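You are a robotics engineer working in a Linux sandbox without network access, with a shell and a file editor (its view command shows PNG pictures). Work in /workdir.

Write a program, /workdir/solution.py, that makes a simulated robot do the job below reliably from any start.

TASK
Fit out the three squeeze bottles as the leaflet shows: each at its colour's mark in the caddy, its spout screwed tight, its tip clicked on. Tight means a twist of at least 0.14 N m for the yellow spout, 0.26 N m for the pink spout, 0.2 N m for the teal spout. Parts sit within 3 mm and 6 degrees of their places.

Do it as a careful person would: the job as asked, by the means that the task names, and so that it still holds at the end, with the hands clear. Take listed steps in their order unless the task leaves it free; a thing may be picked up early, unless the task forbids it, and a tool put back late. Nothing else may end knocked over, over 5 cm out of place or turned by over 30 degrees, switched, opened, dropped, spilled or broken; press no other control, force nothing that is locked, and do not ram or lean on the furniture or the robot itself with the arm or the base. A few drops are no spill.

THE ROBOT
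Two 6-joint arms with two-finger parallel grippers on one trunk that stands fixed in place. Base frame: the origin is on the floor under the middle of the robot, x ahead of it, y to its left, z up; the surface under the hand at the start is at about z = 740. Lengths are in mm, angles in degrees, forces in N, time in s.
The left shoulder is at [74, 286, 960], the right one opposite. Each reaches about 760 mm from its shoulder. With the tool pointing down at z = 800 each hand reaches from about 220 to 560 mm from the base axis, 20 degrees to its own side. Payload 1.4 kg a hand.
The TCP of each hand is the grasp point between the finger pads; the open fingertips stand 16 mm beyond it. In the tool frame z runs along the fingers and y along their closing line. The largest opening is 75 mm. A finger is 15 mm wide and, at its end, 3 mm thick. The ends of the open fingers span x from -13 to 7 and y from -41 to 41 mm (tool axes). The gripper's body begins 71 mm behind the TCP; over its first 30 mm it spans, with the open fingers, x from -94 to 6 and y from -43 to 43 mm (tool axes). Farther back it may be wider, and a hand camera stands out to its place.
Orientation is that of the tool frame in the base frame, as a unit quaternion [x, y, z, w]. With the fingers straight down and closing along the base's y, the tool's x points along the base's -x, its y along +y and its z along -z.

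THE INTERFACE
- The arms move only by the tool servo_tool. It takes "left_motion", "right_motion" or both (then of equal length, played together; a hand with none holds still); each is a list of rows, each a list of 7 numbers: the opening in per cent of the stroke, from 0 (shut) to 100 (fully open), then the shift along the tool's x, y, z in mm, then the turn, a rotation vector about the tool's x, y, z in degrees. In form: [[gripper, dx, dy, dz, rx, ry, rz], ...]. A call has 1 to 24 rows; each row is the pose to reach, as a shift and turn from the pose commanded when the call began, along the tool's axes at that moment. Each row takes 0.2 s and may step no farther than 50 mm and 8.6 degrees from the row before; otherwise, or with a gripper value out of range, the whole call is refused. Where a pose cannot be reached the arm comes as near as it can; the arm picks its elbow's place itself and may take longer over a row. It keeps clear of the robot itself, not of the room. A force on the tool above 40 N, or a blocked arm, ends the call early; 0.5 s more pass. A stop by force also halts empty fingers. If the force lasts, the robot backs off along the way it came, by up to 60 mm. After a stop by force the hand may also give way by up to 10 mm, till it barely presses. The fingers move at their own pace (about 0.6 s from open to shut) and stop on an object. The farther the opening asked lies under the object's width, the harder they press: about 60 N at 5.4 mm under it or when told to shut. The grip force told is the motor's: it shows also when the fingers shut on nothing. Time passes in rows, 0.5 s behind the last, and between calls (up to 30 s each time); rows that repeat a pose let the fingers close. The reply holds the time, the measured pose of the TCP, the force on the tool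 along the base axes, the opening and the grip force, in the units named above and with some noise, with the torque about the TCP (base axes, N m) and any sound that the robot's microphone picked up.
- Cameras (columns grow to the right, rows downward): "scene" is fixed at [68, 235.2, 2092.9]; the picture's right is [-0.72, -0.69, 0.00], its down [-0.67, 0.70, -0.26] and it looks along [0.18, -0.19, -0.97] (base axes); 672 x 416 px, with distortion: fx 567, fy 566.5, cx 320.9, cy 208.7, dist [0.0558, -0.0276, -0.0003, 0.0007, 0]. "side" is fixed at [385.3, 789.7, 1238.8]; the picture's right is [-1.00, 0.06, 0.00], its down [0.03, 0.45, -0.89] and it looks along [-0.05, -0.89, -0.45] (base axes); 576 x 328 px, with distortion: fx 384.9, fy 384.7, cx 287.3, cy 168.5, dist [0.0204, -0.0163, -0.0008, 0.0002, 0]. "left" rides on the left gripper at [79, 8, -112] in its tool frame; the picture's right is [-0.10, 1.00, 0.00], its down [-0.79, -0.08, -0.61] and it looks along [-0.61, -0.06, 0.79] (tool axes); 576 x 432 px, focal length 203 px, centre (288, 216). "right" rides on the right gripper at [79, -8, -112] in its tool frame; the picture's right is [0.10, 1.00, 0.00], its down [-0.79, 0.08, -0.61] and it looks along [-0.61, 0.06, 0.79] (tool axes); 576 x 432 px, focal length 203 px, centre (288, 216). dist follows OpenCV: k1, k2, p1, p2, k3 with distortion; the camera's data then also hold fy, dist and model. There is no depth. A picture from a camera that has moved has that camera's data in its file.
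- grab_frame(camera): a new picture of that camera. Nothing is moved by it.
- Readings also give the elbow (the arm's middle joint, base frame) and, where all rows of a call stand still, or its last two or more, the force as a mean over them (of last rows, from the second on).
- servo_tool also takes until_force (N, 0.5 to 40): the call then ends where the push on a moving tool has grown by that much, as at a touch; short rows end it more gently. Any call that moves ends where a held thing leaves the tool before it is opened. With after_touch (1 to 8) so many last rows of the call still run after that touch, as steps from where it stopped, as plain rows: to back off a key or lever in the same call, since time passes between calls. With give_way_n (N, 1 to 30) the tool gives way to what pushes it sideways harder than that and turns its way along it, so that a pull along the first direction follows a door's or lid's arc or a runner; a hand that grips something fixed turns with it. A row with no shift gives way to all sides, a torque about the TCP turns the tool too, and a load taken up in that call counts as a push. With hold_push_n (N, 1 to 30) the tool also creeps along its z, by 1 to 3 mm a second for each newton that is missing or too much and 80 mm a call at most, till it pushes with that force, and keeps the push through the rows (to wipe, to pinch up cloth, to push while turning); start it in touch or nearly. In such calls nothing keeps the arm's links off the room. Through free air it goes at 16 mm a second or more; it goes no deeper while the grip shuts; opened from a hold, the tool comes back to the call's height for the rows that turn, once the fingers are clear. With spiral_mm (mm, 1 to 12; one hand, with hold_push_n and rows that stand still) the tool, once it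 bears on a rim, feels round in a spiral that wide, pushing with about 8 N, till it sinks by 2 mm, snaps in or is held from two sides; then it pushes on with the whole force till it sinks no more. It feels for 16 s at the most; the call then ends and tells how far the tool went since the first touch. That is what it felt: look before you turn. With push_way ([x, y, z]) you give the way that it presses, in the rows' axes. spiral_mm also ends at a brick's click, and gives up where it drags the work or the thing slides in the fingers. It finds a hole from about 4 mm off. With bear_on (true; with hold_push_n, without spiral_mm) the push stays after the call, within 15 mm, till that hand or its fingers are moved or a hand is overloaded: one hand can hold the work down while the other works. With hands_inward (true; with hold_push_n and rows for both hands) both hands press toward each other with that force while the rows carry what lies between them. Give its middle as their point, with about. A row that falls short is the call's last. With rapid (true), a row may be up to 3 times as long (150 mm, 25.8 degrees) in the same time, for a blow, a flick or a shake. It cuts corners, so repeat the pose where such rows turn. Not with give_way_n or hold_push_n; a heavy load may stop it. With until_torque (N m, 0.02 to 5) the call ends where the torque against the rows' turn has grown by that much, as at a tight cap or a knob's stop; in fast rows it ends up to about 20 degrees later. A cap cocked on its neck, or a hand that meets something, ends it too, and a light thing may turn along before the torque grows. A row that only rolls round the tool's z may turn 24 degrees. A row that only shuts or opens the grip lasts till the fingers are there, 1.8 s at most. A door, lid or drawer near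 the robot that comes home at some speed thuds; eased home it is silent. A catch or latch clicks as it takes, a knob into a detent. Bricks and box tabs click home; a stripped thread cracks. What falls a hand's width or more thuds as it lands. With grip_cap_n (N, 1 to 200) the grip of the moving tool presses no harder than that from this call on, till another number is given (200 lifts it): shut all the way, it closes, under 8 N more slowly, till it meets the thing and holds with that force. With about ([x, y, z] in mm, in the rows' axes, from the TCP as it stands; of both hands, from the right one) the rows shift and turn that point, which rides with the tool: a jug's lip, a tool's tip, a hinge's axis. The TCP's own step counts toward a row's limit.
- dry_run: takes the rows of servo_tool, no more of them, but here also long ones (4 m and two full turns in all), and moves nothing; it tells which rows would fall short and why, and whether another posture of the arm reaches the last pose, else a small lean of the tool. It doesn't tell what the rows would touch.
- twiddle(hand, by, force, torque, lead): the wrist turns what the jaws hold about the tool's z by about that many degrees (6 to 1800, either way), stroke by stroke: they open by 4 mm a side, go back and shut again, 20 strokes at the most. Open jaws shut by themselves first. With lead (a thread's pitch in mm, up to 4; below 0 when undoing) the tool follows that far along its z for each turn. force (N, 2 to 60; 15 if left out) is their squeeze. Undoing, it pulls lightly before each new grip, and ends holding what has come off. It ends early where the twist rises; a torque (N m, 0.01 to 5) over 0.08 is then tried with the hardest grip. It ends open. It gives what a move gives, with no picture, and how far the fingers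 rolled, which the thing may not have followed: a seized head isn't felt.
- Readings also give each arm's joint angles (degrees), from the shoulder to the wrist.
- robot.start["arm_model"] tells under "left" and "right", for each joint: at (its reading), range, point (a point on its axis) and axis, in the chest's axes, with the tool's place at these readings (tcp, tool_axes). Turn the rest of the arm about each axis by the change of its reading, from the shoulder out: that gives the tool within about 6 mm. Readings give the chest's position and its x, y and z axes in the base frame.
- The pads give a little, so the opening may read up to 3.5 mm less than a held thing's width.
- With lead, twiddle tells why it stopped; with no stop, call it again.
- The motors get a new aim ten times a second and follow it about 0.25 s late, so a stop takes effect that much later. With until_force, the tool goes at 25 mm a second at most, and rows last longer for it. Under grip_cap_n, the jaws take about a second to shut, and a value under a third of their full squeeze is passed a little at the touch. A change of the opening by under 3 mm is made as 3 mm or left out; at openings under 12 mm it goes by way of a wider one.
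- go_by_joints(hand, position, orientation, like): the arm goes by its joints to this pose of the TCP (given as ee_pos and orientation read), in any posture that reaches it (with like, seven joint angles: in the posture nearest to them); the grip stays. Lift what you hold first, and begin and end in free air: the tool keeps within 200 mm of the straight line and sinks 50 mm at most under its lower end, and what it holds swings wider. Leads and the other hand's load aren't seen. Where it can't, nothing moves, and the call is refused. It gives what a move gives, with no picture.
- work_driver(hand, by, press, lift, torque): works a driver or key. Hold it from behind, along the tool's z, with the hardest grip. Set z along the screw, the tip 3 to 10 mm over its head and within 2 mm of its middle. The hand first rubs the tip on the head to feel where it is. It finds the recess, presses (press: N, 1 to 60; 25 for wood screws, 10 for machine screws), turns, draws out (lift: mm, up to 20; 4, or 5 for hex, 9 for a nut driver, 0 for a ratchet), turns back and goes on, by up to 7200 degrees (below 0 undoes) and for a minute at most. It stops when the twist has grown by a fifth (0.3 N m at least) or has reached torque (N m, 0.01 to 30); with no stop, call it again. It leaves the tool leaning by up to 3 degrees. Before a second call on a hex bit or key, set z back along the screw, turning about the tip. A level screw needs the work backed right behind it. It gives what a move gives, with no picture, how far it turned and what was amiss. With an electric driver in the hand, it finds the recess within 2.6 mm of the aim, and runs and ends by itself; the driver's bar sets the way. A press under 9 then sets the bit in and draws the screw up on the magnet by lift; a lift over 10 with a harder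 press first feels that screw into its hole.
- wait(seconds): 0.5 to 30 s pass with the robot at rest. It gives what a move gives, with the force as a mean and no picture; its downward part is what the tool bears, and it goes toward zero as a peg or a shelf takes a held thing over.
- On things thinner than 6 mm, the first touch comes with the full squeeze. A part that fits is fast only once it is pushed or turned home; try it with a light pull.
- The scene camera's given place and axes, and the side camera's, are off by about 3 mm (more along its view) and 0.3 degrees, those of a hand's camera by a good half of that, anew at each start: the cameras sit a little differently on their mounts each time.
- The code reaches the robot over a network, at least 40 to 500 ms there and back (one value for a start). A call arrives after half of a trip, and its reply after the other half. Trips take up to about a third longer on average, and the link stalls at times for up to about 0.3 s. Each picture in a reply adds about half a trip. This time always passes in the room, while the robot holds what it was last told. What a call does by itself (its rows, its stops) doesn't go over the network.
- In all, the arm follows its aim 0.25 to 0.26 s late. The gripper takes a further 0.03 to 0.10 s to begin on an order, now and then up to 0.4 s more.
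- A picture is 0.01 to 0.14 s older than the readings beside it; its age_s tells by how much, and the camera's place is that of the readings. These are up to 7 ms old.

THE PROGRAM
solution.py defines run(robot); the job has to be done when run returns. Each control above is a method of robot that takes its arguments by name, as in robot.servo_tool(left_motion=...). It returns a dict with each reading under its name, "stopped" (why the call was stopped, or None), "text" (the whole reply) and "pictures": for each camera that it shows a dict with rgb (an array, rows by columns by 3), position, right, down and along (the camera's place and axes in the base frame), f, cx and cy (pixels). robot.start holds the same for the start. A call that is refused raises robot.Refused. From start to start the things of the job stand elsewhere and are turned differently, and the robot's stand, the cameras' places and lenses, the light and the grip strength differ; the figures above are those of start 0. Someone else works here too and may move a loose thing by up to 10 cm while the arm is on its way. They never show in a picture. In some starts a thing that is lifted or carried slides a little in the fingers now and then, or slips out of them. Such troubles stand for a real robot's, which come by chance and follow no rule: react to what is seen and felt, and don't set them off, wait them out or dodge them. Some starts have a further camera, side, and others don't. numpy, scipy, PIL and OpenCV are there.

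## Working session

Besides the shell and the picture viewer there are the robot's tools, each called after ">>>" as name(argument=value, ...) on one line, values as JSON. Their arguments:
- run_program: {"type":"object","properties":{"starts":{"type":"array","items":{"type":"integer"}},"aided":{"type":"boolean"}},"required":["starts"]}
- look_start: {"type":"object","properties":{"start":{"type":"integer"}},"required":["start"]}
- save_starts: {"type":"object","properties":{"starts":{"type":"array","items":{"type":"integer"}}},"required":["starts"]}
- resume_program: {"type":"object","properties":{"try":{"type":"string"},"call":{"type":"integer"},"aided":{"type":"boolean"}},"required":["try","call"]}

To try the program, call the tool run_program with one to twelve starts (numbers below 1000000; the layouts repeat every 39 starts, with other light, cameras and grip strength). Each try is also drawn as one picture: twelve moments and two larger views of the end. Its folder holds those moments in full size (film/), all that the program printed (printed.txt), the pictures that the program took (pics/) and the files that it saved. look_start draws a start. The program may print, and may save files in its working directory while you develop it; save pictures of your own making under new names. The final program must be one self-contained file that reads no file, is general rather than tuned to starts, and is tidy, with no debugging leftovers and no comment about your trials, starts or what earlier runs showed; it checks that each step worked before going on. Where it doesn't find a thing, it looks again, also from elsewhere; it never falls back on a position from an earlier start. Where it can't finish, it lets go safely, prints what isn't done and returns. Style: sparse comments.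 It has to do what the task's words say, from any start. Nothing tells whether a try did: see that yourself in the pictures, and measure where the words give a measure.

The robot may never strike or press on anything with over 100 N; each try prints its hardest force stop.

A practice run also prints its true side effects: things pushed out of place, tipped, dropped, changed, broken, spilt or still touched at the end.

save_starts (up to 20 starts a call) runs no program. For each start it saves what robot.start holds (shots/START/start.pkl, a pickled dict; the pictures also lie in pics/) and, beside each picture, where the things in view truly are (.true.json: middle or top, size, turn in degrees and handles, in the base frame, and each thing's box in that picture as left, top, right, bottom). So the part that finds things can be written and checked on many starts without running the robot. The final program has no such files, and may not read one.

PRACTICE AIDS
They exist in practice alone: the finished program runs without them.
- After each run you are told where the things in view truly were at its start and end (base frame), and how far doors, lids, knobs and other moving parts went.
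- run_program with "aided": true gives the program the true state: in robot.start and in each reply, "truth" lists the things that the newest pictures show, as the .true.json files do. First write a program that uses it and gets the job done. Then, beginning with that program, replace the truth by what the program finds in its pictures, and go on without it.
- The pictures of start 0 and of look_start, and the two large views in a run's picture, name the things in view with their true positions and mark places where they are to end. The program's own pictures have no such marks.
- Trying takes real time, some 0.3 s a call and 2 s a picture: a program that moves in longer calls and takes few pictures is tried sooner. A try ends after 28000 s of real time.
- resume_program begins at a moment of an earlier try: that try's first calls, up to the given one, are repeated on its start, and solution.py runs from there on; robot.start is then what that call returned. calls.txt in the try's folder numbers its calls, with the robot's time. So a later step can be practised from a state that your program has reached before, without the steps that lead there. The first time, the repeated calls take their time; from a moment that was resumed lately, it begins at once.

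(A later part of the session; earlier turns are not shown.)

```bash
cd /workdir/dev; cat src/j_*.py src/k_*.py
```

```text
# ---------------------------------------------------------------- taking and setting down

SWINGS = 0, -10, 10, -22, 22, -35, 35, -50, 50


def go(world, arm, T):
    """Brings a hand to a pose; the other one makes way if it must."""
    a, other = arm.solve(T), world.other(arm)
    if leeway(a) < 0:
        raise Trouble(f'the {arm.hand} hand does not reach')
    if norm(other.tool()[:3, 3] - T[:3, 3]) < 330:
        other.park()
    if not arm.travel(a):
        raise Trouble(f'no free way for the {arm.hand} arm')


def view(world, part, point, headings, leans):
    """A picture of a point on a part from close by, looking along the first heading that is free; or None."""
    options = []
    for (rank, heading), lean, arm in itertools.product(enumerate(headings), leans, world.arms.values()):
        T = pose(attitude(heading, lean), point) @ pose(np.eye(3), [14, 0, -36])
        a = arm.solve(T)
        if not arm.engaged and leeway(a) > 4:
            options.append((rank / 2 + leans.index(lean) / 2 + norm(a - arm.joints) / 3, arm, T))
    for _, arm, T in sorted(options, key=lambda o: o[0]):
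        sight = world.distance(np.linspace(point, apply(T, arm.camera[:3, 3]), 60), (part,))
        if world.gap(arm, arm.solve(T), opening=60) > 9 and sight.min() > 1.5 and sight[6:].min() > 5:
            arm.opening = 60.0
            go(world, arm, T)
            return world.look(arm)
    return None


def measure_loose(world, shot, part, reaches=(7, 4, 2.5, 1.5, 1.5)):
    old = part.T
    if showing(shot, part, old)[0] < 0.25:
        return
    T, share = fit_part(part, old, [shot], world.resting(part, old, 5, world.rest_tilt(part, old)), reaches, 0.1)
    note('loose', part, share, confirmed([shot], part, T), T[:3, 3] - old[:3, 3], angle(T[:3, 2], old[:3, 2]))
    if share < 0.2 or share < 0.4 and confirmed([shot], part, T) < 0.35:
        part.forget()
        raise Trouble(f'the {part} is not where it was')
    part.T = T


def squared(G, height):
    """A part's pose in the tool's axes, as the closed fingers force it: midway between them and along their faces."""
    axis = unit(G[:3, 2] * [1, 0, 1])
    return pose(rot(cross(G[:3, 2], axis)) @ G[:3, :3], apply(G, UP * height) * [1, 0, 1] - height * axis)


def measure_held(world, shot):
    """Measures how the part sits in the fingers, where it may have slid or swung."""
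    arm = shot.arm
    part, tool = arm.held, shot.T @ inv(arm.camera)
    grip = UP * HANDLING[part.shape].grips[0][0]
    before = squared(arm.grasp, grip[2])
    point = apply(before, grip)
    sight = unit((point - arm.camera[:3, 3]) * [1, 0, 1])
    swings, play = ([0], 0.6) if part.shape is TIP else (SWINGS, 2.0)

    def fitted(swing, mm, reaches):
        expected = moved(before, rad([0, 0, 0, 0, swing, 0]), point)

        def prior(T):
            G = inv(tool) @ T
            shift, turn = apply(G, grip) - point, G[:3, 2] - expected[:3, 2]
            return np.r_[shift / [mm, 0.6, mm], shift @ sight / (mm / 8), turn / rad([play * mm, 0.5, play * mm])]

        T, share = fit_part(part, tool @ expected, [shot], prior, reaches, 0.05)
        return overlap(shot, part, T) + share / 10 - abs(swing) / 2000 - mm / 150, T

    fits = [fitted(0, 1.5, (3, 2, 1.5, 1.5))] + [fitted(swing, 4.0, (7, 4, 2.5, 1.5, 1.5)) for swing in swings]
    score, T = max(fits, key=lambda fit: fit[0])
    G = inv(tool) @ T
    note('held', part, score, fits[0][0], apply(G, grip) - point, np.degrees(cross(before[:3, 2], G[:3, 2])))
    arm.grasp, part.T = G, arm.tool() @ G


def as_held(arm):
    """The grasp that a hand has in fact."""
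    axis, height = arm.grasp[:3, 2], HANDLING[arm.held.shape].grips[0][0]
    x, _, z = apply(arm.grasp, UP * height)
    return Grasp(arm, arm.held.shape, -np.degrees(np.arctan2(axis[0], -axis[2])), (height, x, z))


def hollowness(shot, tip, end):
    """How much darker the middle of a tip's end is than the ring around it, as the logarithm of their ratio."""
    shifts = np.linspace(-1.2, 1.2, 5)
    face = grid(shifts, shifts, [end])[:, None] + np.vstack([circle(8) * 1.2, circle(24) * 4.3])
    light = np.log(shot.sample(shot.project(apply(tip.T, face))).sum(2) + 40)
    return (np.percentile(light[:, 8:], 30, axis=1) - light[:, :8].mean(1)).max()


def judge_ends(shot, tip):
    """Weighs whether the end that faces the camera is the open one, and turns the tip's frame round if need be."""
    end, sign = (0, -1) if (shot.eye - tip.middle) @ tip.axis < 0 else (TIP.length, 1)
    if sign * unit(shot.eye - tip.point(end)) @ tip.axis > 0.3:
        hole = hollowness(shot, tip, end) - (0.3 if on_end(tip.T) else 0.25)
        tip.evidence -= sign * max(hole, hole / 2)
        note('end', tip, end, hole, tip.evidence, tip.tilt, snapshot(shot, tip.point(end)))
    if tip.evidence < 0:
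        tip.T, tip.evidence = tip.T @ pose(ry(np.pi), UP * TIP.length), -tip.evidence


def find_open_end(world, tip):
    """Looks at a tip's ends from close by; the open one has a dark hole."""
    for way in sorted((tip.axis, -tip.axis), key=lambda way: way[0] - 3 * way[2]):
        if way[2] > -0.5 and tip.evidence < 0.12:
            headings = range(0, 360, 30) if on_end(tip.T) else bearing(-way) + np.array([0, 20, -20, 35, -35])
            shot = view(world, tip, tip.middle + way * TIP.length / 2, headings, (-10, 0, -20) if way[2] > 0.5 else (22, 10, 34))
            if shot:
                measure_loose(world, shot, tip)
                judge_ends(shot, tip)
    tip.ends_known = True


def close_in(world, arm, sight, point, approach):
    """Brings the open fingers onto a thing; sight takes a picture and gives the tool's pose for the grip."""
    go(world, arm, backed(sight(None), approach))
    tool = sight(world.look(arm))
    if norm(cross(tool[:3, 3] - arm.tool()[:3, 3], tool[:3, 2])) > 4:
        arm.line(backed(tool, approach), 8)
        tool = sight(world.look(arm))
    arm.line(backed(tool, 14), 8)
    tool = sight(world.look(arm))
    arm.settle(backed(tool, 14), 1.5, point, tool[:3, 2], 0.3, tries=2)
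    arm.line(tool, 5)
    return arm.settle(tool, 0.9, point, tries=4)


def take(world, part, grasp, tool):
    arm, how, on_part = grasp.arm, HANDLING[part.shape], inv(part.T) @ tool

    def room(clear, shift):
        return room_at(world, arm, [part.T @ shifted(on_part, shift * on_part[:3, 1])], (part,), grasp.width + 2 * clear, 0.5)

    clear, shift = max(itertools.product((3, 5, 8, 11), (0, 1.5, -1.5, 3, -3)),
                       key=lambda o: min(room(*o), ROOM) + min(o[0] - abs(o[1]), 3) / 2 + o[0] / 50 - abs(o[1]) / 20)
    arm.opening, least = min(grasp.width + 2 * clear, 75), min(room(clear, shift) - 2, 0.5)

    def sight(shot):
        if shot:
            measure_loose(world, shot, part)
            if room(clear, shift) < least:
                raise Shifted(f'the {part} lies otherwise than it seemed')
        T = part.T @ shifted(on_part, shift * on_part[:3, 1])
        if part.shape is not TIP or on_end(part.T):
            return T
        P = apply(T, hand_points(arm.hand, arm.opening))
        return lifted(T, -np.clip((P[:, 2] - world.floor(P)).min() + 0.3, 0, 3.5))

    miss = close_in(world, arm, sight, grasp.point, how.approach)
    before = inv(arm.tool()) @ part.T
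    width = arm.grip(0, grip_cap_n=how.squeeze)
    note('gripped', part, miss, width, arm.reading('gripper_force'))
    if not grasp.width - 5 < width < grasp.width + 3:
        arm.release(grasp.width + 2 * clear, how.approach)
        part.forget()
        raise Trouble(f'the grip missed the {part}')
    arm.held, arm.grasp = part, squared(before, grasp.height)
    arm.line(lifted(arm.tool(), 25), 8, partly=True)
    shot = world.look(arm)
    measure_held(world, shot)
    if part.shape is TIP and abs(arm.grasp[0, 2]) > 0.7:
        judge_ends(shot, part)
        arm.grasp = inv(arm.tool()) @ part.T


def tool_for(arm, goal, near):
    """The tool's pose, close to a planned one, that brings the held part's foot and axis to the goal."""
    T = near @ arm.grasp
    return pose(rot(cross(T[:3, 2], goal[:3, 2])) @ T[:3, :3], goal[:3, 3]) @ inv(arm.grasp)


def grounded(world, arm, tool):
    """A tool's pose, raised or lowered till the held thing or the hand just meets the ground."""
    P = apply(tool, np.vstack([apply(arm.grasp, arm.held.shape.cloud), hand_points(arm.hand, arm.width + 8)]))
    return lifted(tool, -(P[:, 2] - world.floor(P)).min())


def set_down(world, grasp, tool):
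    arm, part = grasp.arm, grasp.arm.held
    planned = tool @ inv(grasp.on_part)
    go(world, arm, lifted(tool, 22))
    measure_held(world, world.look(arm))
    corrected = grounded(world, arm, tool_for(arm, planned, tool))
    tool = corrected if room_at(world, arm, [corrected], (part, 'floor'), arm.width + 8, 1.0) > 2 else grounded(world, arm, tool)
    arm.line(tool, 5)
    miss = arm.settle(tool, 1.0, grasp.point, tries=3)
    note('down', part, miss, apply(part.T, part.shape.cloud)[:, 2].min(), part.tilt)
    releases = HANDLING[part.shape].releases
    rest = min(releases, key=lambda rest: np.abs(np.subtract(releases[rest], part.tilt)).min())
    arm.held, part.T = None, laid(world, part.shape, part.middle[:2], direction(rest, bearing(part.axis)))
    arm.release(grasp.width + 9, HANDLING[part.shape].approach)
    measure_loose(world, world.look(arm), part, (12, 8, 4, 2.5, 1.5))


def move_caddy(world, arm, G, end):
    arm.opening = CADDY_OPENING
    miss = close_in(world, arm, lambda shot: world.places['caddy'] @ G, CADDY_PAD, 35)
    width = arm.grip(0, grip_cap_n=50)
    note('caddy gripped', miss, width)
    if not 9 < width < 30:
        arm.release(CADDY_OPENING, 35)
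        raise Trouble('the grip missed the caddy')
    arm.held, arm.grasp, world.places['caddy'] = Part('', Caddy), inv(G), None
    try:
        arm.line(lifted(arm.tool(), CADDY_LIFT), 6, partly=True)
        go(world, arm, lifted(end @ G, CADDY_LIFT))
        world.look(arm)
        arm.line(lifted(end @ G, 8), 6)
        arm.settle(lifted(end @ G, 8), 2.0, CADDY_PAD, tries=2)
    finally:
        lower_caddy(world, arm)
    shot = world.look(arm, reach=12)
    note('caddy moved', shot.found, world.places['caddy'][:3, 3] - end[:3, 3], bearing(world.places['caddy'][:3, 0]) - bearing(end[:3, 0]))


def lower_caddy(world, arm):
    try:
        if arm.width > 5:
            arm.line(lifted(grounded(world, arm, arm.tool()), -2), 4, partly=True)
            arm.bear(2, 3, 0)
            note('caddy down', arm.held.T[:3, 3], arm.reading('wrist_force'))
    finally:
        T, arm.held = arm.held.T, None
        foot = world.floor(T[None, :3, 3])[0]
        world.set_place('caddy', pose(rz(rad(bearing(T[:3, 0]))), [*T[:2, 3], foot + CADDY_HALF[2]]), np.array([6, 6, 0, 0, 0, rad(5)]))
        arm.release(CADDY_OPENING, 40)


# ---------------------------------------------------------------- fitting

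THREAD, TWIST_MARGIN = 500, 0.21
PRESSING_GRIP, PRESSING_OPENING, PUSHES = (12, 0, 9), 24.0, (7, 13, 17, 21, 25, 29)
ASIDES = [(0, 0), (0, 0), (1.3, 0), (-1.3, 0), (0, 1.2), (0, -1.2), (2.6, 0), (-2.6, 0)]


def fit_upright(part, shot, mm):
    """Fits a part that stands upright at a known height, about so many millimetres from where it is taken to be."""
    return fit_part(part, part.T, [shot], lambda T: np.r_[(T[:3, 3] - part.T[:3, 3]) / [mm, mm, 0.1], T[:2, 2] / 0.004],
                    (2.5 * mm, 3, 2, 1.5), 0.1)


def measure_fitted(world, shot, colour):
    """Measures where a bottle stands in its hole; what is on it goes along."""
    stack = [part for part in (world.parts[colour, shape] for shape in HANDLING) if part.on_caddy is not None]
    for part in stack[:2]:
        old = part.T
        if showing(shot, part, old)[0] < 0.25:
            continue
        T, share = fit_upright(part, shot, 2)
        note('fitted', part, share, confirmed([shot], part, T), T[:3, 3] - old[:3, 3])
        if share > 0.2 and norm((T[:3, 3] - seat_of(world, part)[:3, 3])[:2]) < 4:
            for each in stack[stack.index(part):]:
                world.fix(each, shifted(each.T, (T[:3, 3] - old[:3, 3]) * [1, 1, 0]))
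            world.note_solids(shot)


def lookouts(world, holder, tool):
    """Two postures of the free arm from which its camera sees the held part and the one under it from different sides."""
    arm, part, found = world.other(holder), holder.held, []
    bodies = [holder.body(), holder.body(holder.solve(tool))]
    ways = sorted((far / 200 + abs(slope - 18) / 60 + abs(skew) / 150 + dip / 200, far, slope, skew, dip)
                  for far, slope, skew, dip in itertools.product((160, 200, 250, 320), (8, 18, 30, 42), (0, 20, -20, 38, -38), (0, 18)))
    for heading in range(0, 360, 15):
        for cost, far, slope, skew, dip in ways:
            R = attitude(heading + skew, 52 - slope + dip)
            T = pose(R, part.point(0) - far * direction(90 + slope, heading) - R @ arm.camera[:3, 3])
            a = arm.solve(T)
            if leeway(a) > 4 and all(world.gap(arm, a, opening=75, beside=body) > 18 for body in bodies):
                shot = world.foresee(arm, T)
                seen = min(in_view(shot, each, *outline(shot, each.shape, each.T)[:2]).mean() for each in (part, world.under(part)))
                if seen > 0.15:
                    found.append((cost + 0.5 / seen, heading, a))
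                    break
    pairs = [(p[0] + q[0] + 2 / (abs(np.sin(rad(p[1] - q[1]))) + 0.01) + norm(p[2] - q[2]) / 4, p, q)
             for p, q in itertools.combinations(found, 2)]
    for cost, p, q in sorted(pairs, key=lambda pair: pair[0])[:6]:
        if arm.route(arm.joints, p[2], 7) and arm.route(p[2], q[2], 7):
            note('lookouts', cost, p[:2], q[:2], [f[1] for f in found], desc(arm.tool(p[2])), desc(arm.tool(q[2])))
            return [p[2], q[2]]
    note('few lookouts', len(found))
    return list(itertools.islice((a for _, _, a in sorted(found, key=lambda f: f[0])[:4] if arm.route(arm.joints, a, 7)), 1))


def measure_over(world, holder, postures):
    """Measures the held part against the one under it, in pictures of both hands."""
    part, arm = holder.held, world.other(holder)
    under, shots = world.under(part), [world.look(holder)]
    measure_held(world, shots[0])
    if part.shape is BOTTLE:
        return
    for a in sorted(postures, key=lambda a: norm(a - arm.joints)):
        arm.opening = 75.0
        if np.abs(a - arm.joints).max() < rad(5) or arm.travel(a):
            shots.append(world.look(arm))
    for shot in shots:
        sight = unit(under.middle - shot.eye)
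        T, share = fit_part(under, under.T, [shot], lambda T: np.r_[(T[:3, 3] - under.T[:3, 3]) @ np.c_[np.eye(3) / 3, sight / 0.3],
                                                                    T[:2, 2] / 0.004], (6, 4, 2, 1.5), 0.05)
        note('  under', share, T[:3, 3] - under.T[:3, 3])
        shot.T = shifted(shot.T, under.T[:3, 3] - T[:3, 3])
        world.note_solids(shot)
    old = part.T
    T, share = fit_part(part, old, shots, lambda T: np.r_[(T[:3, 3] - old[:3, 3]) / 3, (T[:3, 2] - old[:3, 2]) / 0.06],
                        (6, 4, 2.5, 1.5, 1.5), [1.0] + [0.05] * len(shots[1:]) if shots[1:] else 0.05)
    note('  over', share, T[:3, 3] - old[:3, 3], angle(T[:3, 2], old[:3, 2]), 'tilt', angle(T[:3, 2], UP), T[:3, 3] - under.T[:3, 3], truth(part), truth(under), 'call', len(REC[0].log))
    if share > 0.2:
        holder.grasp, part.T = inv(holder.tool()) @ T, T
    world.last_shots = [s.T for s in shots]


def at_rim(arm, tool, seat, slant, out, depth):
    """The tool's pose with the held part slanted toward the arm's side, so far out and with its low edge so deep."""
    side = unit(cross(UP, seat[:3, 3] - arm_base(arm.hand))) * np.sign(slant)
    height = HANDLING[arm.held.shape].entry + SPOUT_BORE * np.sin(rad(abs(slant))) - depth
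    return tool_for(arm, pose(rot(cross(UP, side) * rad(abs(slant))), seat[:3, 3] + side * out + UP * height), tool)


def best_slant(world, arm, tool):
    """A spout has little play on its neck: it is hooked over it at a slant, where the arm can do that."""
    part, seat = arm.held, seat_of(world, arm.held)
    for size in (16, 11) if part.shape is SPOUT else ():
        rooms = {slant: min(room_at(world, arm, [at_rim(arm, tool, seat, slant, out, depth) for out, depth in ((3, -9), (-4, 6))],
                                    (part, world.under(part)), arm.width, 3.0), 12)
                        + leeway(arm.solve(at_rim(arm, tool, seat, slant, 0, 0))) / 10 for slant in (size, -size)}
        if max(rooms.values()) > 3:
            return max(rooms, key=rooms.get)
    return 0


def nudge(arm, joint, way, mm):
    """Moves the held part's foot so far along a way by one joint alone, which friction cannot lead astray."""
    step = np.eye(6)[joint] * mm / (arm.levers(arm.joints, arm.grasp[:3, 3])[:3, joint] @ way)
    arm.follow([arm.joints + step * share for share in np.linspace(0, 1, int(abs(mm) / 2.5) + 2)[1:]], rest=2, learn=False)


def line_up(world, arm, tool, postures, slant, aside):
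    """Brings the held part over the rim, so that the shoulder alone lowers it to where it goes in; gives that pose."""
    part = arm.held
    for _ in range(4):
        measure_over(world, arm, postures)
        foot, seat = arm.grasp[:3, 3], shifted(seat_of(world, part), [*aside, 0])
        goal = at_rim(arm, tool, seat, slant, 3, 2 if slant else 0)
        swing = unit(arm.levers(arm.joints, foot)[:3, 1])
        over = shifted(goal, swing * 7 / swing[2])
        off, askew = norm(apply(over, foot) - part.point(0)), angle(over[:3, :3] @ arm.grasp[:3, 2], part.axis)
        if askew > 2.5 or off > 6:
            arm.line(over, 5, partly=True)
        miss = arm.settle(over, 0.8 if slant else 0.4, foot, swing, 0.15)
        note('  off', off, askew, miss)
        if off < (9 if slant else 4) and askew < 6 and miss < (1.3 if slant else 0.8):
            break
    return goal


def dip_onto(world, arm, tool, postures, slant, aside):
    """One try at putting the held part on; tells whether it went down."""
    part, entry = arm.held, HANDLING[arm.held.shape].entry
    goal = line_up(world, arm, tool, postures, slant, aside)
    seat = shifted(seat_of(world, part), [*aside, 0])
    above = lambda: part.T[2, 3] - seat[2, 3]
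    rim = (goal @ arm.grasp)[2, 3] - seat[2, 3]
    if slant:
        for _ in range(3):
            if above() > rim:
                nudge(arm, 1, -UP, above() - rim + 1)
        note('  hooked', above() - rim, (part.T[:3, 3] - seat[:3, 3])[:2], truth(part), truth(world.under(part)))
        nudge(arm, 0, -unit(part.axis * [1, 1, 0]), 7)
        note('  swept', above() - rim, (part.T[:3, 3] - seat[:3, 3])[:2], truth(part), truth(world.under(part)))
        nudge(arm, 1, -UP, 3)
        arm.line(at_rim(arm, tool, seat, np.sign(slant) * 0.1, -1.5, entry + 1), 2, partly=True)
    elif part.shape is BOTTLE:
        nudge(arm, 1, -UP, above() - rim + 3)
        arm.line(lifted(arm.tool(), 0.5 - above()), 4, partly=True)
    else:
        nudge(arm, 1, -UP, above() + 1)
    if 1.5 < above() < entry - 1:
        arm.bear(2, 3, 0)
    note('  dipped', above(), (part.T[:3, 3] - seat[:3, 3])[:2])
    world.loosen('caddy', 1.5, 1)
    if postures:
        measure_over(world, arm, [world.other(arm).joints])
        seat = seat_of(world, part)
    note('put', part, 'slant', slant, 'left', above(), (part.T[:3, 3] - seat[:3, 3])[:2], truth(part), truth(world.under(part)))
    if above() < 0.5 * entry and norm((part.T[:3, 3] - seat[:3, 3])[:2]) < 5:
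        return True
    arm.line(lifted(arm.tool(), entry + 7 - above()), 4, partly=True)
    return False


def put_on(world, grasp, tool):
    """Puts the held part in its place, and tries again where it comes to rest on the rim."""
    arm, part = grasp.arm, grasp.arm.held
    go(world, arm, lifted(tool, HANDLING[part.shape].entry + 12))
    slant = best_slant(world, arm, tool)
    if slant:
        arm.line(at_rim(arm, tool, seat_of(world, part), slant, 3, -9), 5, partly=True)
    postures = [] if part.shape is BOTTLE else lookouts(world, arm, tool)
    if not any(dip_onto(world, arm, tool, postures, slant, aside) for aside in ASIDES):
        raise Trouble(f'the {part} does not go on')


def leave(world, grasp):
    """Lets go of a part that is in its place."""
    arm, part = grasp.arm, grasp.arm.held
    arm.held = None
    world.fix(part, seat_of(world, part))
    arm.release(grasp.width + 9, HANDLING[part.shape].approach)
    shot = world.look(arm)
    measure_fitted(world, shot, part.colour)
    note('left', part, confirmed([shot], part, part.T), truth(part))


def turned(arm, T, part, degrees, step=7.0):
    """Joint angles for turning the tool from T clockwise about a part's axis."""
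    S = pose(np.eye(3), part.T[:3, 3] - T[:3, 1] * local(T, part.T[:3, 3])[1])
    path = [arm.solve(S @ pose(rz(-rad(d)), [0, 0, 0]) @ inv(S) @ T) for d in np.linspace(0, degrees, int(abs(degrees) / step) + 2)]
    return list(itertools.takewhile(lambda a: leeway(a) > 0, path))


def reach_for(world, grasp, part, heading, opening, approach):
    """Brings the open fingers around a part that is in the caddy."""
    def sight(shot):
        if shot:
            measure_fitted(world, shot, part.colour)
        return grasp.tool(plumb(part), heading)

    grasp.arm.opening = opening
    return close_in(world, grasp.arm, sight, grasp.point, approach)


def grip_fitted(grasp, part, force):
    width = grasp.arm.grip(0, grip_cap_n=force)
    grasp.arm.steadies = part
    if not grasp.width - 5 < width < grasp.width + 3:
        raise Trouble(f'the grip missed the {part}')


def turn_back(stroke, spout, heading):
    """Opens the fingers and turns them from a heading back to the stroke's start."""
    arm = stroke.grasp.arm
    arm.grip(TURNING_OPENING)
    tools = [stroke.grasp.tool(plumb(spout), h) for h in np.linspace(heading, stroke.start, int((stroke.start - heading) / 8) + 2)]
    arm.follow([a for a in map(arm.solve, tools[1:]) if leeway(a) > 0])
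    return arm.settle(tools[-1], 1.5, stroke.grasp.point, tries=2)


def spin_on(world, spout):
    """Turns a spout down its thread; pressed into its hole, the bottle stays put till the spout seats."""
    stroke = min(filter(None, (best_stroke(world, arm, spout) for arm in world.arms.values())), key=lambda s: s.cost, default=None)
    if not stroke:
        raise Trouble(f'no hand can turn the {spout}')
    arm, bottle = stroke.grasp.arm, world.under(spout)
    note('stroke', arm.hand, stroke.grasp.lean, stroke.start, stroke.span)
    reach_for(world, stroke.grasp, spout, stroke.start, TURNING_OPENING, HANDLING[SPOUT].approach)
    while True:
        grip_fitted(stroke.grasp, spout, 45)
        path = turned(arm, arm.tool(), spout, stroke.span)
        arm.follow(path[:1] * 2 + path, rest=2, learn=False, press=np.minimum(np.arange(1, len(path) + 3) * 4, 10))
        arm.bear(5, 0)
        spout.turn += stroke.span
        world.fix(spout, lifted(bottle.T, max(HANDLING[SPOUT].seat - spout.turn / 120, HANDLING[SPOUT].home)))
        note('spun', spout.turn, arm.width, apply(arm.tool(), stroke.grasp.point) - spout.point(stroke.grasp.height))
        if spout.turn >= THREAD:
            break
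        turn_back(stroke, spout, stroke.start - stroke.span)
    arm.release(TURNING_OPENING, HANDLING[SPOUT].approach)
    world.loosen('caddy', 3, 2)
    measure_fitted(world, world.look(arm), spout.colour)
    note('spun on', truth(spout), truth(bottle))


def twist_felt(world):
    """The twist about the upright that both hands feel."""
    return min(abs(arm.reading('ft_torque')[2]) for arm in world.arms.values())


def tighten(world, spout):
    """One hand holds the bottle while the other turns the spout, till both feel well over its twist."""
    slack, pairing = 0.0, best_pairing(world, spout.colour)
    if not pairing:
        slack, pairing = 2.5, best_pairing(world, spout.colour, 2.5)
    if not pairing:
        raise Trouble(f'the hands cannot both get at the {spout}')
    bottle, stroke, goal = world.under(spout), pairing.stroke, TWIST[spout.colour] + TWIST_MARGIN
    holder, arm = pairing.grasp.arm, stroke.grasp.arm
    note('PAIR', spout.colour, slack, pairing.cost, holder.hand, pairing.heading, pairing.grasp.lean, stroke.grasp.lean, stroke.start, stroke.span)
    reach_for(world, pairing.grasp, bottle, pairing.heading, HOLD_OPENING - 2 * slack, HOLD_APPROACH)
    grip_fitted(pairing.grasp, bottle, 35)
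    reach_for(world, stroke.grasp, spout, stroke.start, TURNING_OPENING - 2 * slack, HANDLING[SPOUT].approach)
    for _ in range(int(THREAD / stroke.span) + 3):
        grip_fitted(stroke.grasp, spout, 60)
        path, twist = turned(arm, arm.tool(), spout, stroke.span, 3.0), 0.0
        while path and twist < goal:
            count = int((goal - twist) / 0.07) + 1
            arm.follow(path[:count], rest=2, learn=False)
            path, twist = path[count:], twist_felt(world)
            note('  twist', twist, arm.reading('ft_torque')[2], holder.reading('ft_torque')[2], len(path))
        arm.bear(0)
        if twist >= goal:
            break
        turn_back(stroke, spout, stroke.start - stroke.span)
    arm.release(TURNING_OPENING - 2 * slack, HANDLING[SPOUT].approach)
    arm.park()
    holder.release(HOLD_OPENING - 2 * slack, HOLD_APPROACH)
    world.loosen('caddy', 3, 2)
    shot = world.look(holder)
    measure_fitted(world, shot, spout.colour)
    T, share = fit_part(spout, spout.T, [shot], lambda T: np.r_[(T[:3, 3] - spout.T[:3, 3]) / [0.5, 0.5, 6], T[:2, 2] / 0.02],
                        (8, 5, 3, 2, 1.5), 0.05)
    note('tightened', twist, share, T[2, 3] - spout.T[2, 3], truth(spout), truth(bottle))
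    if twist < goal or share > 0.3 and T[2, 3] - spout.T[2, 3] > 3:
        spout.turn = 0.0
        raise Trouble(f'the {spout} does not come tight')


def best_press(world, tip):
    """The grasp and tool's pose by which a tip is best pushed home, or None."""
    options = []
    for arm, lean in itertools.product(world.arms.values(), (0, 10, 20, 30, 40)):
        grasp = Grasp(arm, TIP, lean, PRESSING_GRIP)
        found = best_tool(world, grasp, tip, plumb(tip), range(0, 360, 10), 5, -6.0, 5.0)
        if found:
            options.append((found[0] + lean / 30, grasp, bearing(found[1][:3, 1]) - 90))
    return min(options, key=lambda o: o[0], default=None)


def holds_fast(world, arm, tip):
    """Lifts a gripped tip a little and looks whether the spout has come along."""
    spout, start = world.under(tip), arm.tool()
    arm.line(lifted(start, 13), 4, partly=True)
    shot, shift = world.look(arm), arm.tool()[:3, 3] - start[:3, 3]
    note('pulled', overlap(shot, spout, shifted(spout.T, shift)), overlap(shot, spout, spout.T), truth(spout), truth(tip))
    if overlap(shot, spout, shifted(spout.T, shift)) < overlap(shot, spout, spout.T):
        return False
    arm.line(start, 4, partly=True)
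    return True


def click_on(world, tip):
    """Grips a tip from above and pushes harder and harder till it snaps in; one that will not is taken off again."""
    press = best_press(world, tip)
    if not press:
        raise Trouble(f'no hand can push the {tip} home')
    _, grasp, heading = press
    arm = grasp.arm
    reach_for(world, grasp, tip, heading, PRESSING_OPENING, HANDLING[TIP].approach)
    grip_fitted(grasp, tip, 60)
    note('PRESS', arm.hand, grasp.lean, heading, truth(tip), truth(world.under(tip)))
    for push in PUSHES:
        arm.bear(push - 3, push)
        if tip.snapped:
            break
    arm.bear(push / 2, 0)
    note('pressed', push, tip.snapped, truth(tip), truth(world.under(tip)))
    hold = inv(arm.tool()) @ tip.T
    if not (tip.snapped or holds_fast(world, arm, tip)):
        tip.forget()
        arm.held, arm.grasp, arm.steadies, tip.T = tip, hold, None, arm.tool() @ hold
        raise Trouble(f'the {tip} does not click on')
    arm.release(PRESSING_OPENING, HANDLING[TIP].approach)
    world.fix(tip, home_of(world, tip))
```

```bash
cd /workdir/dev; cat src/l_*.py; cat debug.py; cat e5.py
```

```text
# ---------------------------------------------------------------- the job

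ROUNDS = 14


def carry_out(planner, move, onward):
    world, part = planner.world, planner.part
    part.moves += 1
    part.failed.append(move.grasp)
    describe(world, part, move, move.last)
    take(world, part, move.grasp, move.pick)
    planned, move = move, planner.amended(move, as_held(move.grasp.arm), onward)
    if not move:
        raise Trouble(f'the {part} has swung in the fingers')
    if move is not planned: describe(world, part, move._replace(pick=planned.pick), move.last)
    if move.last:
        put_on(world, move.grasp, move.place)
        leave(world, move.grasp)
    else:
        set_down(world, move.grasp, move.place)
    part.failed.pop()


def teeters(world, part):
    """Tells whether a part lies on the board's very edge, where a jolt could send it rolling."""
    belly = part.point(part.shape.sections[0][-1, 0] / 2)
    beyond = (np.abs(local(world.places['board'], belly)) - BOARD_HALF)[:2].max()
    return abs(part.tilt - 90) < 15 and abs(beyond) < 3 and belly[2] - part.shape.radius > BOARD_TOP - 3


def clear_away(world, station):
    """Sets aside what teeters, and then what is in the way at a station."""
    world.reserved = station.reserved()
    for part in sorted(world.loose(), key=lambda part: not teeters(world, part)) * 2:
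        if part.moves < 4 and station.covers(part) or part.moves < 2 and (teeters(world, part) or station.in_the_way(part)):
            if not part.ends_known:
                find_open_end(world, part)
            planner, onward = Planner(world, part), station.planner(part)
            move = planner.way_out(onward)
            if move:
                carry_out(planner, move, onward)


def make_room(world):
    """Chooses where the caddy is worked at, clears what is in the way there and brings the caddy."""
    for _ in range(4):
        station = world.station = world.station or choose_station(world)
        clear_away(world, station)
        if station.reached:
            return
        world.station = None
        carry = not any(map(station.covers, world.loose())) and best_carry(world, station.C)
        if carry:
            move_caddy(world, *carry[1:])
    raise Trouble('the caddy cannot be brought to where both hands can work')


def advance(world, waiting):
    """Makes one move with one of these parts."""
    for part in sorted(waiting, key=lambda part: part.moves // 3):
        if part.T is None or part.moves > 8:
            continue
        if not part.ends_known:
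            find_open_end(world, part)
        planner = Planner(world, part)
        move = planner.next_move()
        if move:
            return carry_out(planner, move, planner)
    raise Trouble(f'no way to take the {waiting[0]}')


def work(world):
    """Goes on with the job from where it stands, in the leaflet's order."""
    if not world.marks_read:
        raise Trouble('the marks on the caddy cannot be read')
    make_room(world)
    for shape, finish in (BOTTLE, None), (SPOUT, tighten), (TIP, click_on):
        stage_mark(world, shape)
        parts = [part for part in world.parts.values() if part.shape is shape and not part.done]
        while waiting := [part for part in parts if part.on_caddy is None]:
            try:
                advance(world, waiting)
            except Shifted as trouble:
                note('SHIFTED', trouble)
        for part in parts:
            if shape is SPOUT and part.turn < THREAD:
                spin_on(world, part)
            if finish and not part.snapped:
                finish(world, part)
            part.done = True


def put_away(world, arm):
    """Sets down what a hand holds, at rest if there is a way, else as it lies in the fingers."""
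    part = arm.held
    arm.line(lifted(arm.tool(), 20), 6, partly=True)
    move = Planner(world, part).detour([Move(0.0, as_held(arm))], None)
    if move:
        return set_down(world, move.grasp, move.place)
    for lean, spot, heading in itertools.product((0, 20, -20), free_spots(world, part, [arm.hand], 8), range(-90, 91, 30)):
        tool = grounded(world, arm, pose(attitude(heading, lean), np.r_[spot, TABLE]))
        if room_at(world, arm, (tool, lifted(tool, 25)), (part, 'floor'), arm.width + 8) > ROOM:
            go(world, arm, lifted(tool, 25))
            arm.line(tool, 5)
            arm.held = None
            part.forget()
            return arm.release(arm.width + 10, 50)
    raise Trouble(f'no place to set the {part} down')


def let_go(world):
    """Frees both hands, the upper one first."""
    for arm in sorted(world.arms.values(), key=lambda arm: -arm.tool()[2, 3]):
        if arm.held and arm.grip(0) > 4:
            put_away(world, arm)
        elif arm.held or arm.steadies:
            if arm.held:
                arm.held.forget()
            arm.held = None
            arm.release(arm.width + 12, 45)
        elif world.gap(arm, arm.joints) < 15:
            arm.line(backed(arm.tool(), 40), 7, partly=True)


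def run(robot):
    world = World(robot)
    for _ in range(ROUNDS):
        try:
            let_go(world)
            survey(world)
            if all(part.done for part in world.parts.values()):
                break
            work(world)
        except Trouble as trouble:
            print('Trouble:', trouble)
            trouble_mark(world, trouble)
    for step in (lambda: let_go(world)), *[arm.park for arm in world.arms.values()]:
        try:
            step()
        except Trouble as trouble:
            print('Trouble:', trouble)
    undone = [str(part) for part in world.parts.values() if not part.done]
    print('Not done: ' + ', '.join(undone) if undone else 'All three bottles are fitted out.')
import pickle, time, traceback
np.set_printoptions(precision=2, suppress=True, linewidth=170)


class Recorder:
    def __init__(s, robot):
        s.robot, s.start, s.Refused, s.log, s.truth = robot, robot.start, robot.Refused, [], {}
        s.base = 0; s.world = None; REC[0] = s; s.keep('start', {}, robot.start)

    def keep(s, name, k, r):
        for t in r.get('truth', []):
            s.truth[t['name']] = t
        r = dict(r)
        if 'pictures' in r:
            r['pictures'] = {c: dict(p, rgb=cv2.imencode('.png', p['rgb'])[1]) for c, p in r['pictures'].items() if c in SIDE}
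        if s.world and s.log and not isinstance(s.log[-1][2], str): s.log[-1][2]['_state'] = state(s.world)
        s.log.append((name, k, r))

    def __getattr__(s, name):
        def call(**k):
            try:
                r = getattr(s.robot, name)(**k)
            except s.Refused as e:
                s.log.append((name, k, str(e)))
                raise
            s.keep(name, k, r)
            return r
        return call

    def save(s):
        pickle.dump(s.log, open('log.pkl', 'wb'))


def true_frame(w, rec):
    """Takes the program's frame to the true one, by the board."""
    b = rec.truth['bottle board']; B = w.places['board']
    T = pose(rz(rad(b['yaw'])), b['centre'])
    if T[:3, 0] @ B[:3, 0] < 0: T = T @ pose(rz(np.pi), [0, 0, 0])
    return T @ inv(B)


def compare(w, rec, parts=None):
    G = true_frame(w, rec); out = []
    for p in parts or w.parts.values():
        t = rec.truth.get(str(p).replace('bottle', 'squeeze bottle'))
        if p.T is None or t is None: out.append(f'{p}: {"NOT FOUND" if p.T is None else "no truth"}'); continue
        out.append('%s: %.2f %s t%d/%d' % (p, getattr(p, 'score', 0), (apply(G, p.middle) - t['centre']).round(1), round(p.tilt), t['tilt']))
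    if not parts:
        t = rec.truth['bottle caddy']; C = G @ w.places['caddy']
        out.append('caddy %s yaw %.1f t%.0f/%d' % ((C[:3, 3] - t['centre']).round(1), (np.degrees(np.arctan2(C[1, 0], C[0, 0])) - t['yaw'] + 180) % 360 - 180, angle(C[:3, 2], UP), t['tilt']))
    return ' | '.join(out)


NOTES = []


def note(*a):
    NOTES.append(' '.join('%.2f' % x if isinstance(x, float) else str(np.round(x, 1)) if isinstance(x, np.ndarray) else str(x) for x in a))


def save_notes():
    open('notes.txt', 'w').write('\n'.join(NOTES) + '\n')


REC = [None]
def truth(p):
    t = REC[0] and REC[0].truth.get(str(p).replace('bottle', 'squeeze bottle'))
    return 'true %s y%d t%d' % (t['centre'], t['yaw'], t['tilt']) if t else ''
def desc(T): return '%s l%d' % (T[:3, 3].round().astype(int), angle(-T[:3, 2], UP) * np.sign(-T[2, 0]))
def describe(w, part, m, last):
    note('MOVE', part, 'last' if last else 'via', m.grasp.arm.hand, round(m.grasp.lean), m.grasp.point, desc(m.pick), '>', desc(m.place), 'cost', m.cost, 'call', len(REC[0].log) if REC[0] else '', truth(part))
def snapshot(shot, point):
    if not hasattr(shot, 'rgb'): return ''
    u, v = shot.project(point).round().astype(int); name = 'snap%d.png' % len(NOTES)
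    cv2.imwrite(name, cv2.getRectSubPix(shot.rgb, (40, 40), (float(u), float(v)))[..., ::-1]); return name


class Keep(pickle.Pickler):
    def persistent_id(s, o):
        if isinstance(o, Recorder): return 'robot'
        if isinstance(o, Shape): return o.name.upper()
        if isinstance(o, type) and globals().get(o.__name__) is o: return o.__name__
def dump(w, tag):
    reply, w.reply = w.reply, None
    with open(tag + '.pkl', 'wb') as f: Keep(f).dump((w, REC[0].truth, REC[0].base + len(REC[0].log) - 1))
    w.reply = reply; note('DUMP', tag, 'call', REC[0].base + len(REC[0].log) - 1, 't', reply['time_s']); save_notes()
def load(rec, path):
    u = type('U', (pickle.Unpickler,), {'persistent_load': lambda s, n: rec if n == 'robot' else globals()[n]})
    w, t, rec.base = u(open('/workdir/runs/' + path + '.pkl', 'rb')).load(); w.reply = rec.start; rec.truth = {**t, **rec.truth}
    for h, a in w.arms.items(): a.error = w.errors[w.SLOT[h]]
    rec.world = w
    return w
def sounds(r): return {k[-22:]: v for k, v in r.items() if v and 'allow' not in k and not k.startswith(('left_', 'right_', 'chest', 'time', 'text', 'truth', 'pictures', '_'))}
def force(arm): r = arm.world.reply; return np.array(r.get(arm.hand + '_mean force', r[arm.hand + '_wrist_force']))
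def stage_mark(w, shape):
    if REC[0] and not any(p.on_caddy is not None for p in w.parts.values() if p.shape is shape): dump(w, shape.name)
def trouble_mark(w, t): note('TROUBLE', t, 'call', REC[0].base + len(REC[0].log) - 1, traceback.extract_tb(t.__traceback__)[-2].name); save_notes()
def state(w):
    return dict(parts={str(p): p.T for p in w.parts.values() if p.T is not None}, places=dict(w.places), tools={h: a.tool() for h, a in w.arms.items()},
                shot=getattr(w, 'last_shot_T', None), shots=getattr(w, 'last_shots', None), errors=w.errors.copy())
_look, _init = World.look, World.__init__
def _looking(w, arm, **k):
    shot = _look(w, arm, **k); w.last_shot_T = shot.T; return shot
def _starting(w, robot):
    _init(w, robot); robot.world = w
World.look, World.__init__ = _looking, _starting
job = run
def run(robot):
    rec = Recorder(robot)
    try: job(rec)
    except Exception: note(traceback.format_exc()[-700:])
    finally: rec.save(); save_notes()
ROUNDS = 6
_tighten, _click = tighten, click_on
def tighten(w, s): dump(w, 'spun_' + s.colour); _tighten(w, s)
def click_on(w, s): dump(w, 'tip_' + s.colour); _click(w, s)
```

```bash
cd /workdir/dev; cat t48.py; echo ------; cat t50.py; echo -----; cat t43.py; echo -----; cat lv3.py; echo ----; cat n.sh
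```

```text
from sv import *
import glob,re
# held swings against the truth
for f in sorted(glob.glob('/workdir/runs/%s_start*'%sys.argv[1])):
    N=open(f+'/notes.txt').read().split('\n');out=[]
    for i,l in enumerate(N):
        m=re.match(r'held (\w+) (\w+) ([\d.-]+) ([\d.-]+) \[(.*)\] \[(.*)\]',l)
        if m:
            sw=float(m[6].split()[1])
            if abs(sw)>7:
                nxt=[x for x in N[i+1:i+6] if 'true' in x or x.startswith('down')]
                prev=N[i-1].split()[0]
                t=re.search(r'tilt ([\d.]+).*?true \[.*?\] y\S+ t(\d+)',nxt[0]) if nxt else None
                out.append(f"{m[1][0]}{m[2][0]} after {prev} {m[3]}/{m[4]} sw{sw:.0f}"+(f" bel{float(t[1]):.0f}/true{t[2]}" if t else ''))
    print(f[-7:],' | '.join(out))
------
from sv import *
import glob,re
# each trouble with the true error of the part concerned
for f in sorted(glob.glob('/workdir/runs/%s_start*'%sys.argv[1])):
    N=open(f+'/notes.txt').read().split('\n');L=None
    for i,l in enumerate(N):
        if l.startswith(('TROUBLE','SHIFTED')):
            L=L or pickle.load(open(f+'/log.pkl','rb'));m=re.search(r'call (\d+)',l);extra=''
            nm=re.search(r'(yellow|pink|teal) (spout|tip|bottle)|caddy',l)
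            if m and nm:
                c=int(m[1]);name=nm[0];tn='bottle caddy' if name=='caddy' else name.replace('bottle','squeeze bottle')
                t=next((t for j in range(c,-1,-1) if not isinstance(L[j][2],str) for t in L[j][2].get('truth',[]) if t['name']==tn),None)
                st=next(L[j][2]['_state'] for j in range(c-1,0,-1) if not isinstance(L[j][2],str) and '_state' in L[j][2])
                b=next(t for t in L[0][2]['truth'] if t['name']=='bottle board');B=st['places']['board'];G=pose(rz(rad(b['yaw'])),b['centre']);G=G if G[:3,0]@B[:3,0]>0 else G@pose(rz(np.pi),[0,0,0]);G=G@inv(B)
                if name=='caddy': T=st['places']['caddy'];mid=None if T is None else T[:3,3]
                else: T=st['parts'].get(name);mid=None if T is None else apply(T,UP*globals()[name.split()[1].upper()].length/2)
                if mid is not None and t: extra='ERR %s tilt %d/%d'%((t['centre']-apply(G,mid)).round().astype(int),angle(T[:3,2],UP),t['tilt'])
            print(f[-7:],re.sub(r' +',' ',l[8:]),'<',re.sub(r' +|np.int64',' ',N[i-1])[:int(sys.argv[2]) if len(sys.argv)>2 else 60],extra)
-----
import pickle,sys,numpy as np
log=pickle.load(open('/workdir/runs/%s/log.pkl'%sys.argv[1],'rb'))
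name=sys.argv[2]; last=None
for i,(n,k,r) in enumerate(log):
    if isinstance(r,str): print(i,'REFUSED',r[:80]); continue
    if r.get('heard'): print(i,n,'heard',r['heard'],r['time_s'])
    for t in r.get('truth',[]):
        if t['name']==name:
            c=(t['centre'],t['yaw'],t['tilt'])
            if last is None or np.linalg.norm(np.subtract(c[0],last[0]))>4 or abs(c[1]-last[1])>15: print(i,r.get('time_s'),c); last=c
-----
"""loose views at a trouble: lv3.py RUN:call:name"""
from sv import *
def failed_shot(a):
    run,i,name=a.split(':');i=int(i);L=pickle.load(open(f'/workdir/runs/{run}/log.pkl','rb'))
    while L[i][0]!='grab_frame': i-=1
    name={'y':'yellow','p':'pink','t':'teal'}[name[0]]+' '+{'t':'tip','s':'spout','b':'bottle'}[name[1]]
    st=L[i][2]['_state']
    if name not in st['parts']: st['parts'][name]=L[i-1][2]['_state']['parts'][name]
    s,parts,st=rebuild(L,i,name);return s,parts,parts[name],st,L,i
if __name__=='__main__':
    ims=[]
    for a in sys.argv[1:]:
        s,parts,p,st,L,i=failed_shot(a);h=int(np.clip(p.shape.span*1.7*203/norm(s.eye-p.middle),20,80))
        im=np.hstack([tile(s,[],p.middle,h,220),tile(s,[(p,p.T)],p.middle,h,220)])
        cv2.putText(im,f'{a} f{s.faintest:.1f}',(3,14),0,.5,(0,255,0));ims.append(im)
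    while len(ims)%3: ims.append(0*ims[0])
    cv2.imwrite('/workdir/v1.png',np.vstack([np.hstack(ims[i:i+3]) for i in range(0,len(ims),3)]))
----
#!/bin/bash
# n.sh RUN [from-pattern] [lines] ; X = further lines to leave out
f=/workdir/runs/$1/notes.txt
grep -v "^   cand\|^station\|^  File\|^    \|^Trace\|^  shares\|^  check\|^  caddy check\|^SURVEY\|^DUMP${X:+\|$X}" $f | sed 's/np.float64//g; s/np.int64//g; s/  */ /g; s/\[ /[/g; s/ \]/]/g; s/\.0,/,/g; s/\.0\]/]/g; s/\. / /g; s/\.\]/]/g; s/yellow /y/g; s/pink /p/g; s/teal /t/g' | if [ -n "$2" ]; then grep -m1 -A${3:-20} "$2"; else tail -n ${3:-12}; fi | cut -c1-${W:-170}
```

```bash
cd /workdir/dev; python t48.py 027 | head -60; python t43.py 027_start31 "teal spout" | head -40; grep -n "STOPPED" ../runs/027_*/notes.txt | cut -c1-250
```

```text
start11 ps after dipped 0.94/0.94 sw-36 bel36/true1 | ps after TROUBLE 0.88/0.82 sw48 | ts after gripped 0.86/0.85 sw35 | ts after MOVE 0.95/0.92 sw-36
start12 
start13 ps after dipped 0.93/0.92 sw15 bel6/true1 | ts after dipped 0.91/0.90 sw18 bel6/true2
start15 ts after dipped 1.01/0.96 sw17 bel16/true2 | ts after dipped 1.00/0.93 sw32 bel31/true3 | ts after TROUBLE 0.91/0.90 sw-40 | tb after gripped 0.48/0.02 sw49 | tb after TROUBLE 0.61/0.40 sw38
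_start2 ys after held 0.99/0.97 sw-8
start21 ys after held 1.02/0.95 sw-17
start24 ts after gripped 0.94/0.92 sw10 | ts after MOVE 0.93/0.92 sw-10 | ts after dipped 0.88/0.85 sw-42 bel48/true2 | ts after put 0.88/0.86 sw-17 bel65/true2 | ts after TROUBLE 0.78/0.73 sw46 | tb after gripped 0.31/0.03 sw40 | tb after MOVE 0.76/0.36 sw48
start25 ps after dipped 0.94/0.93 sw14 bel5/true1
_start3 
start31 ps after dipped 0.95/0.91 sw-13 bel1/true0
start37 
_start7 
0 0.0 ([431.0, -29.0, 765.0], -52.0, 90)
337 656.1 ([431.0, -30.0, 789.0], -56.0, 89)
339 662.4 ([478.0, 69.0, 924.0], 141.0, 51)
340 667.9 ([385.0, 172.0, 794.0], 130.0, 25)
343 671.7 ([387.0, 172.0, 780.0], 129.0, 21)
344 673.2 ([390.0, 172.0, 783.0], 130.0, 20)
346 676.0 ([383.0, 183.0, 770.0], 130.0, 0)
357 696.7 ([385.0, 182.0, 796.0], 130.0, 0)
359 702.6 ([314.0, 27.0, 893.0], 95.0, 0)
360 704.5 ([322.0, 34.0, 896.0], 96.0, 16)
370 738.2 ([325.0, 33.0, 889.0], 95.0, 16)
371 740.1 ([324.0, 34.0, 882.0], 95.0, 16)
374 744.4 ([319.0, 29.0, 882.0], 94.0, 16)
376 748.2 ([314.0, 26.0, 875.0], 96.0, 2)
482 970.3 ([312.0, 30.0, 875.0], 96.0, 0)
546 1104.7 ([311.0, 29.0, 874.0], -14.0, 1)
553 1122.2 ([312.0, 29.0, 873.0], -124.0, 0)
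560 1139.1 ([312.0, 28.0, 872.0], 126.0, 1)
566 1154.7 ([312.0, 29.0, 871.0], 16.0, 1)
573 1171.8 ([312.0, 28.0, 870.0], -94.0, 1)
604 1223.8 ([313.0, 31.0, 870.0], -115.0, 1)
788 servo_tool heard snap 1580.7
807 servo_tool heard snap 1607.0
908 1798.1 ([309.0, 30.0, 871.0], -108.0, 1)
927 servo_tool heard snap 1826.2
../runs/027_start11/notes.txt:276:STOPPED None ['row 1 (row 1: the arm would meet the other arm; short by 24.0 mm and 4.0 degrees)']
../runs/027_start15/notes.txt:282:STOPPED stopped in row 10 (right hand): the held thing left the tool; the commanded pose is now the measured one []
../runs/027_start21/notes.txt:388:STOPPED None ['row 4 (row 4: the arm would meet the other arm; short by 3.0 mm and 0.0 degrees)']
../runs/027_start31/notes.txt:116:STOPPED stopped in row 8 (left hand): the held thing left the tool; the commanded pose is now the measured one []
```

```bash
cd /workdir/dev; W=230 ./n.sh 027_start31 "^MOVE.*call 1[34]" 24; cat t44.py; cat ../runs/027_start31/printed.txt | head
```

```text
MOVE tbottle last left -20 [0 0 4] [334 357 819] l-19 > [315 32 827] l-20 cost 1.56 call 147 true [343, 349, 801] y-173 t0
loose tbottle 0.64 0.50 [0.8 -0.3 0.3] 0.02
loose tbottle 0.49 0.50 [-0.1 -0.3 0] 0.06
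gripped tbottle 0.81 42.10 24.9
held tbottle 0.44 0.44 [-0.8 -0 -0.5] [-0.1 0.3 -0.1]
STOPPED stopped in row 8 (left hand): the held thing left the tool; the commanded pose is now the measured one []
TROUBLE the left arm was stopped call 158 pass_through
MOVE tbottle last left 0 [0 0 4] [360 311 819] l0 > [315 33 827] l0 cost 1.47 call 186 true [368, 303, 801] y157 t0
loose tbottle 0.57 0.89 [-0.5 0.3 0.2] 0.06
loose tbottle 0.61 0.93 [-0.1 0.1 0.2] 0.06
gripped tbottle 0.62 42.10 25.8
held tbottle 0.94 0.94 [-1.3 -0.1 -0.9] [-0.1 -0.1 -0]
held tbottle 0.92 0.91 [0.3 0 -0.3] [-0 -0.3 -0]
 off 7.41 0.37 0.19
held tbottle 0.93 0.93 [-0.1 0.2 -0.1] [0.1 0.2 0]
 off 1.25 0.28 0.81
held tbottle 0.90 0.89 [1.1 0.1 0.4] [-0 -0.5 -0]
 off 0.71 0.60 0.07
 dipped 1.01 [0.3 -0.2]
put tbottle slant 0 left 1.01 [0.3 -0.2] true [317, 26, 811] y84 t0 true [431, -29, 765] y-52 t90
fitted tbottle 0.53 0.82 [-0 -0.7 0]
left tbottle 0.82 true [317, 26, 809] y84 t0
MOVE pspout via right 59 [0 0 8.5] [365 -109 772] l-32 > [280 -219 758] l47 cost 5.38 call 216 true [369, -119, 765] y59 t90
loose pspout 0.56 0.97 [-0.5 0.5 -0.3] 0.52
loose pspout 0.40 0.97 [0.1 0.2 -0] 0.25
import pickle,sys,numpy as np
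np.set_printoptions(precision=0,suppress=True)
log=pickle.load(open('/workdir/runs/%s/log.pkl'%sys.argv[1],'rb'))
for i in range(int(sys.argv[2]),int(sys.argv[3])):
    n,k,r=log[i]
    if isinstance(r,str): continue
    t=[t for t in r.get('truth',[]) if t['name']==sys.argv[4]]
    print(i,n,[ (kk,len(v)) if isinstance(v,list) else v for kk,v in k.items()],r.get('time_s'),r.get('left_ee_pos'),r.get('right_ee_pos'),t and (t[0]['centre'],t[0]['yaw'],t[0]['tilt']))
[ WARN:0@116.180] global loadsave.cpp:1063 imwrite_ Unsupported depth image for selected encoder is fallbacked to CV_8U.
Trouble: the left arm was stopped
Trouble: the teal tip does not click on
Trouble: the teal tip is not where it was
All three bottles are fitted out.
```

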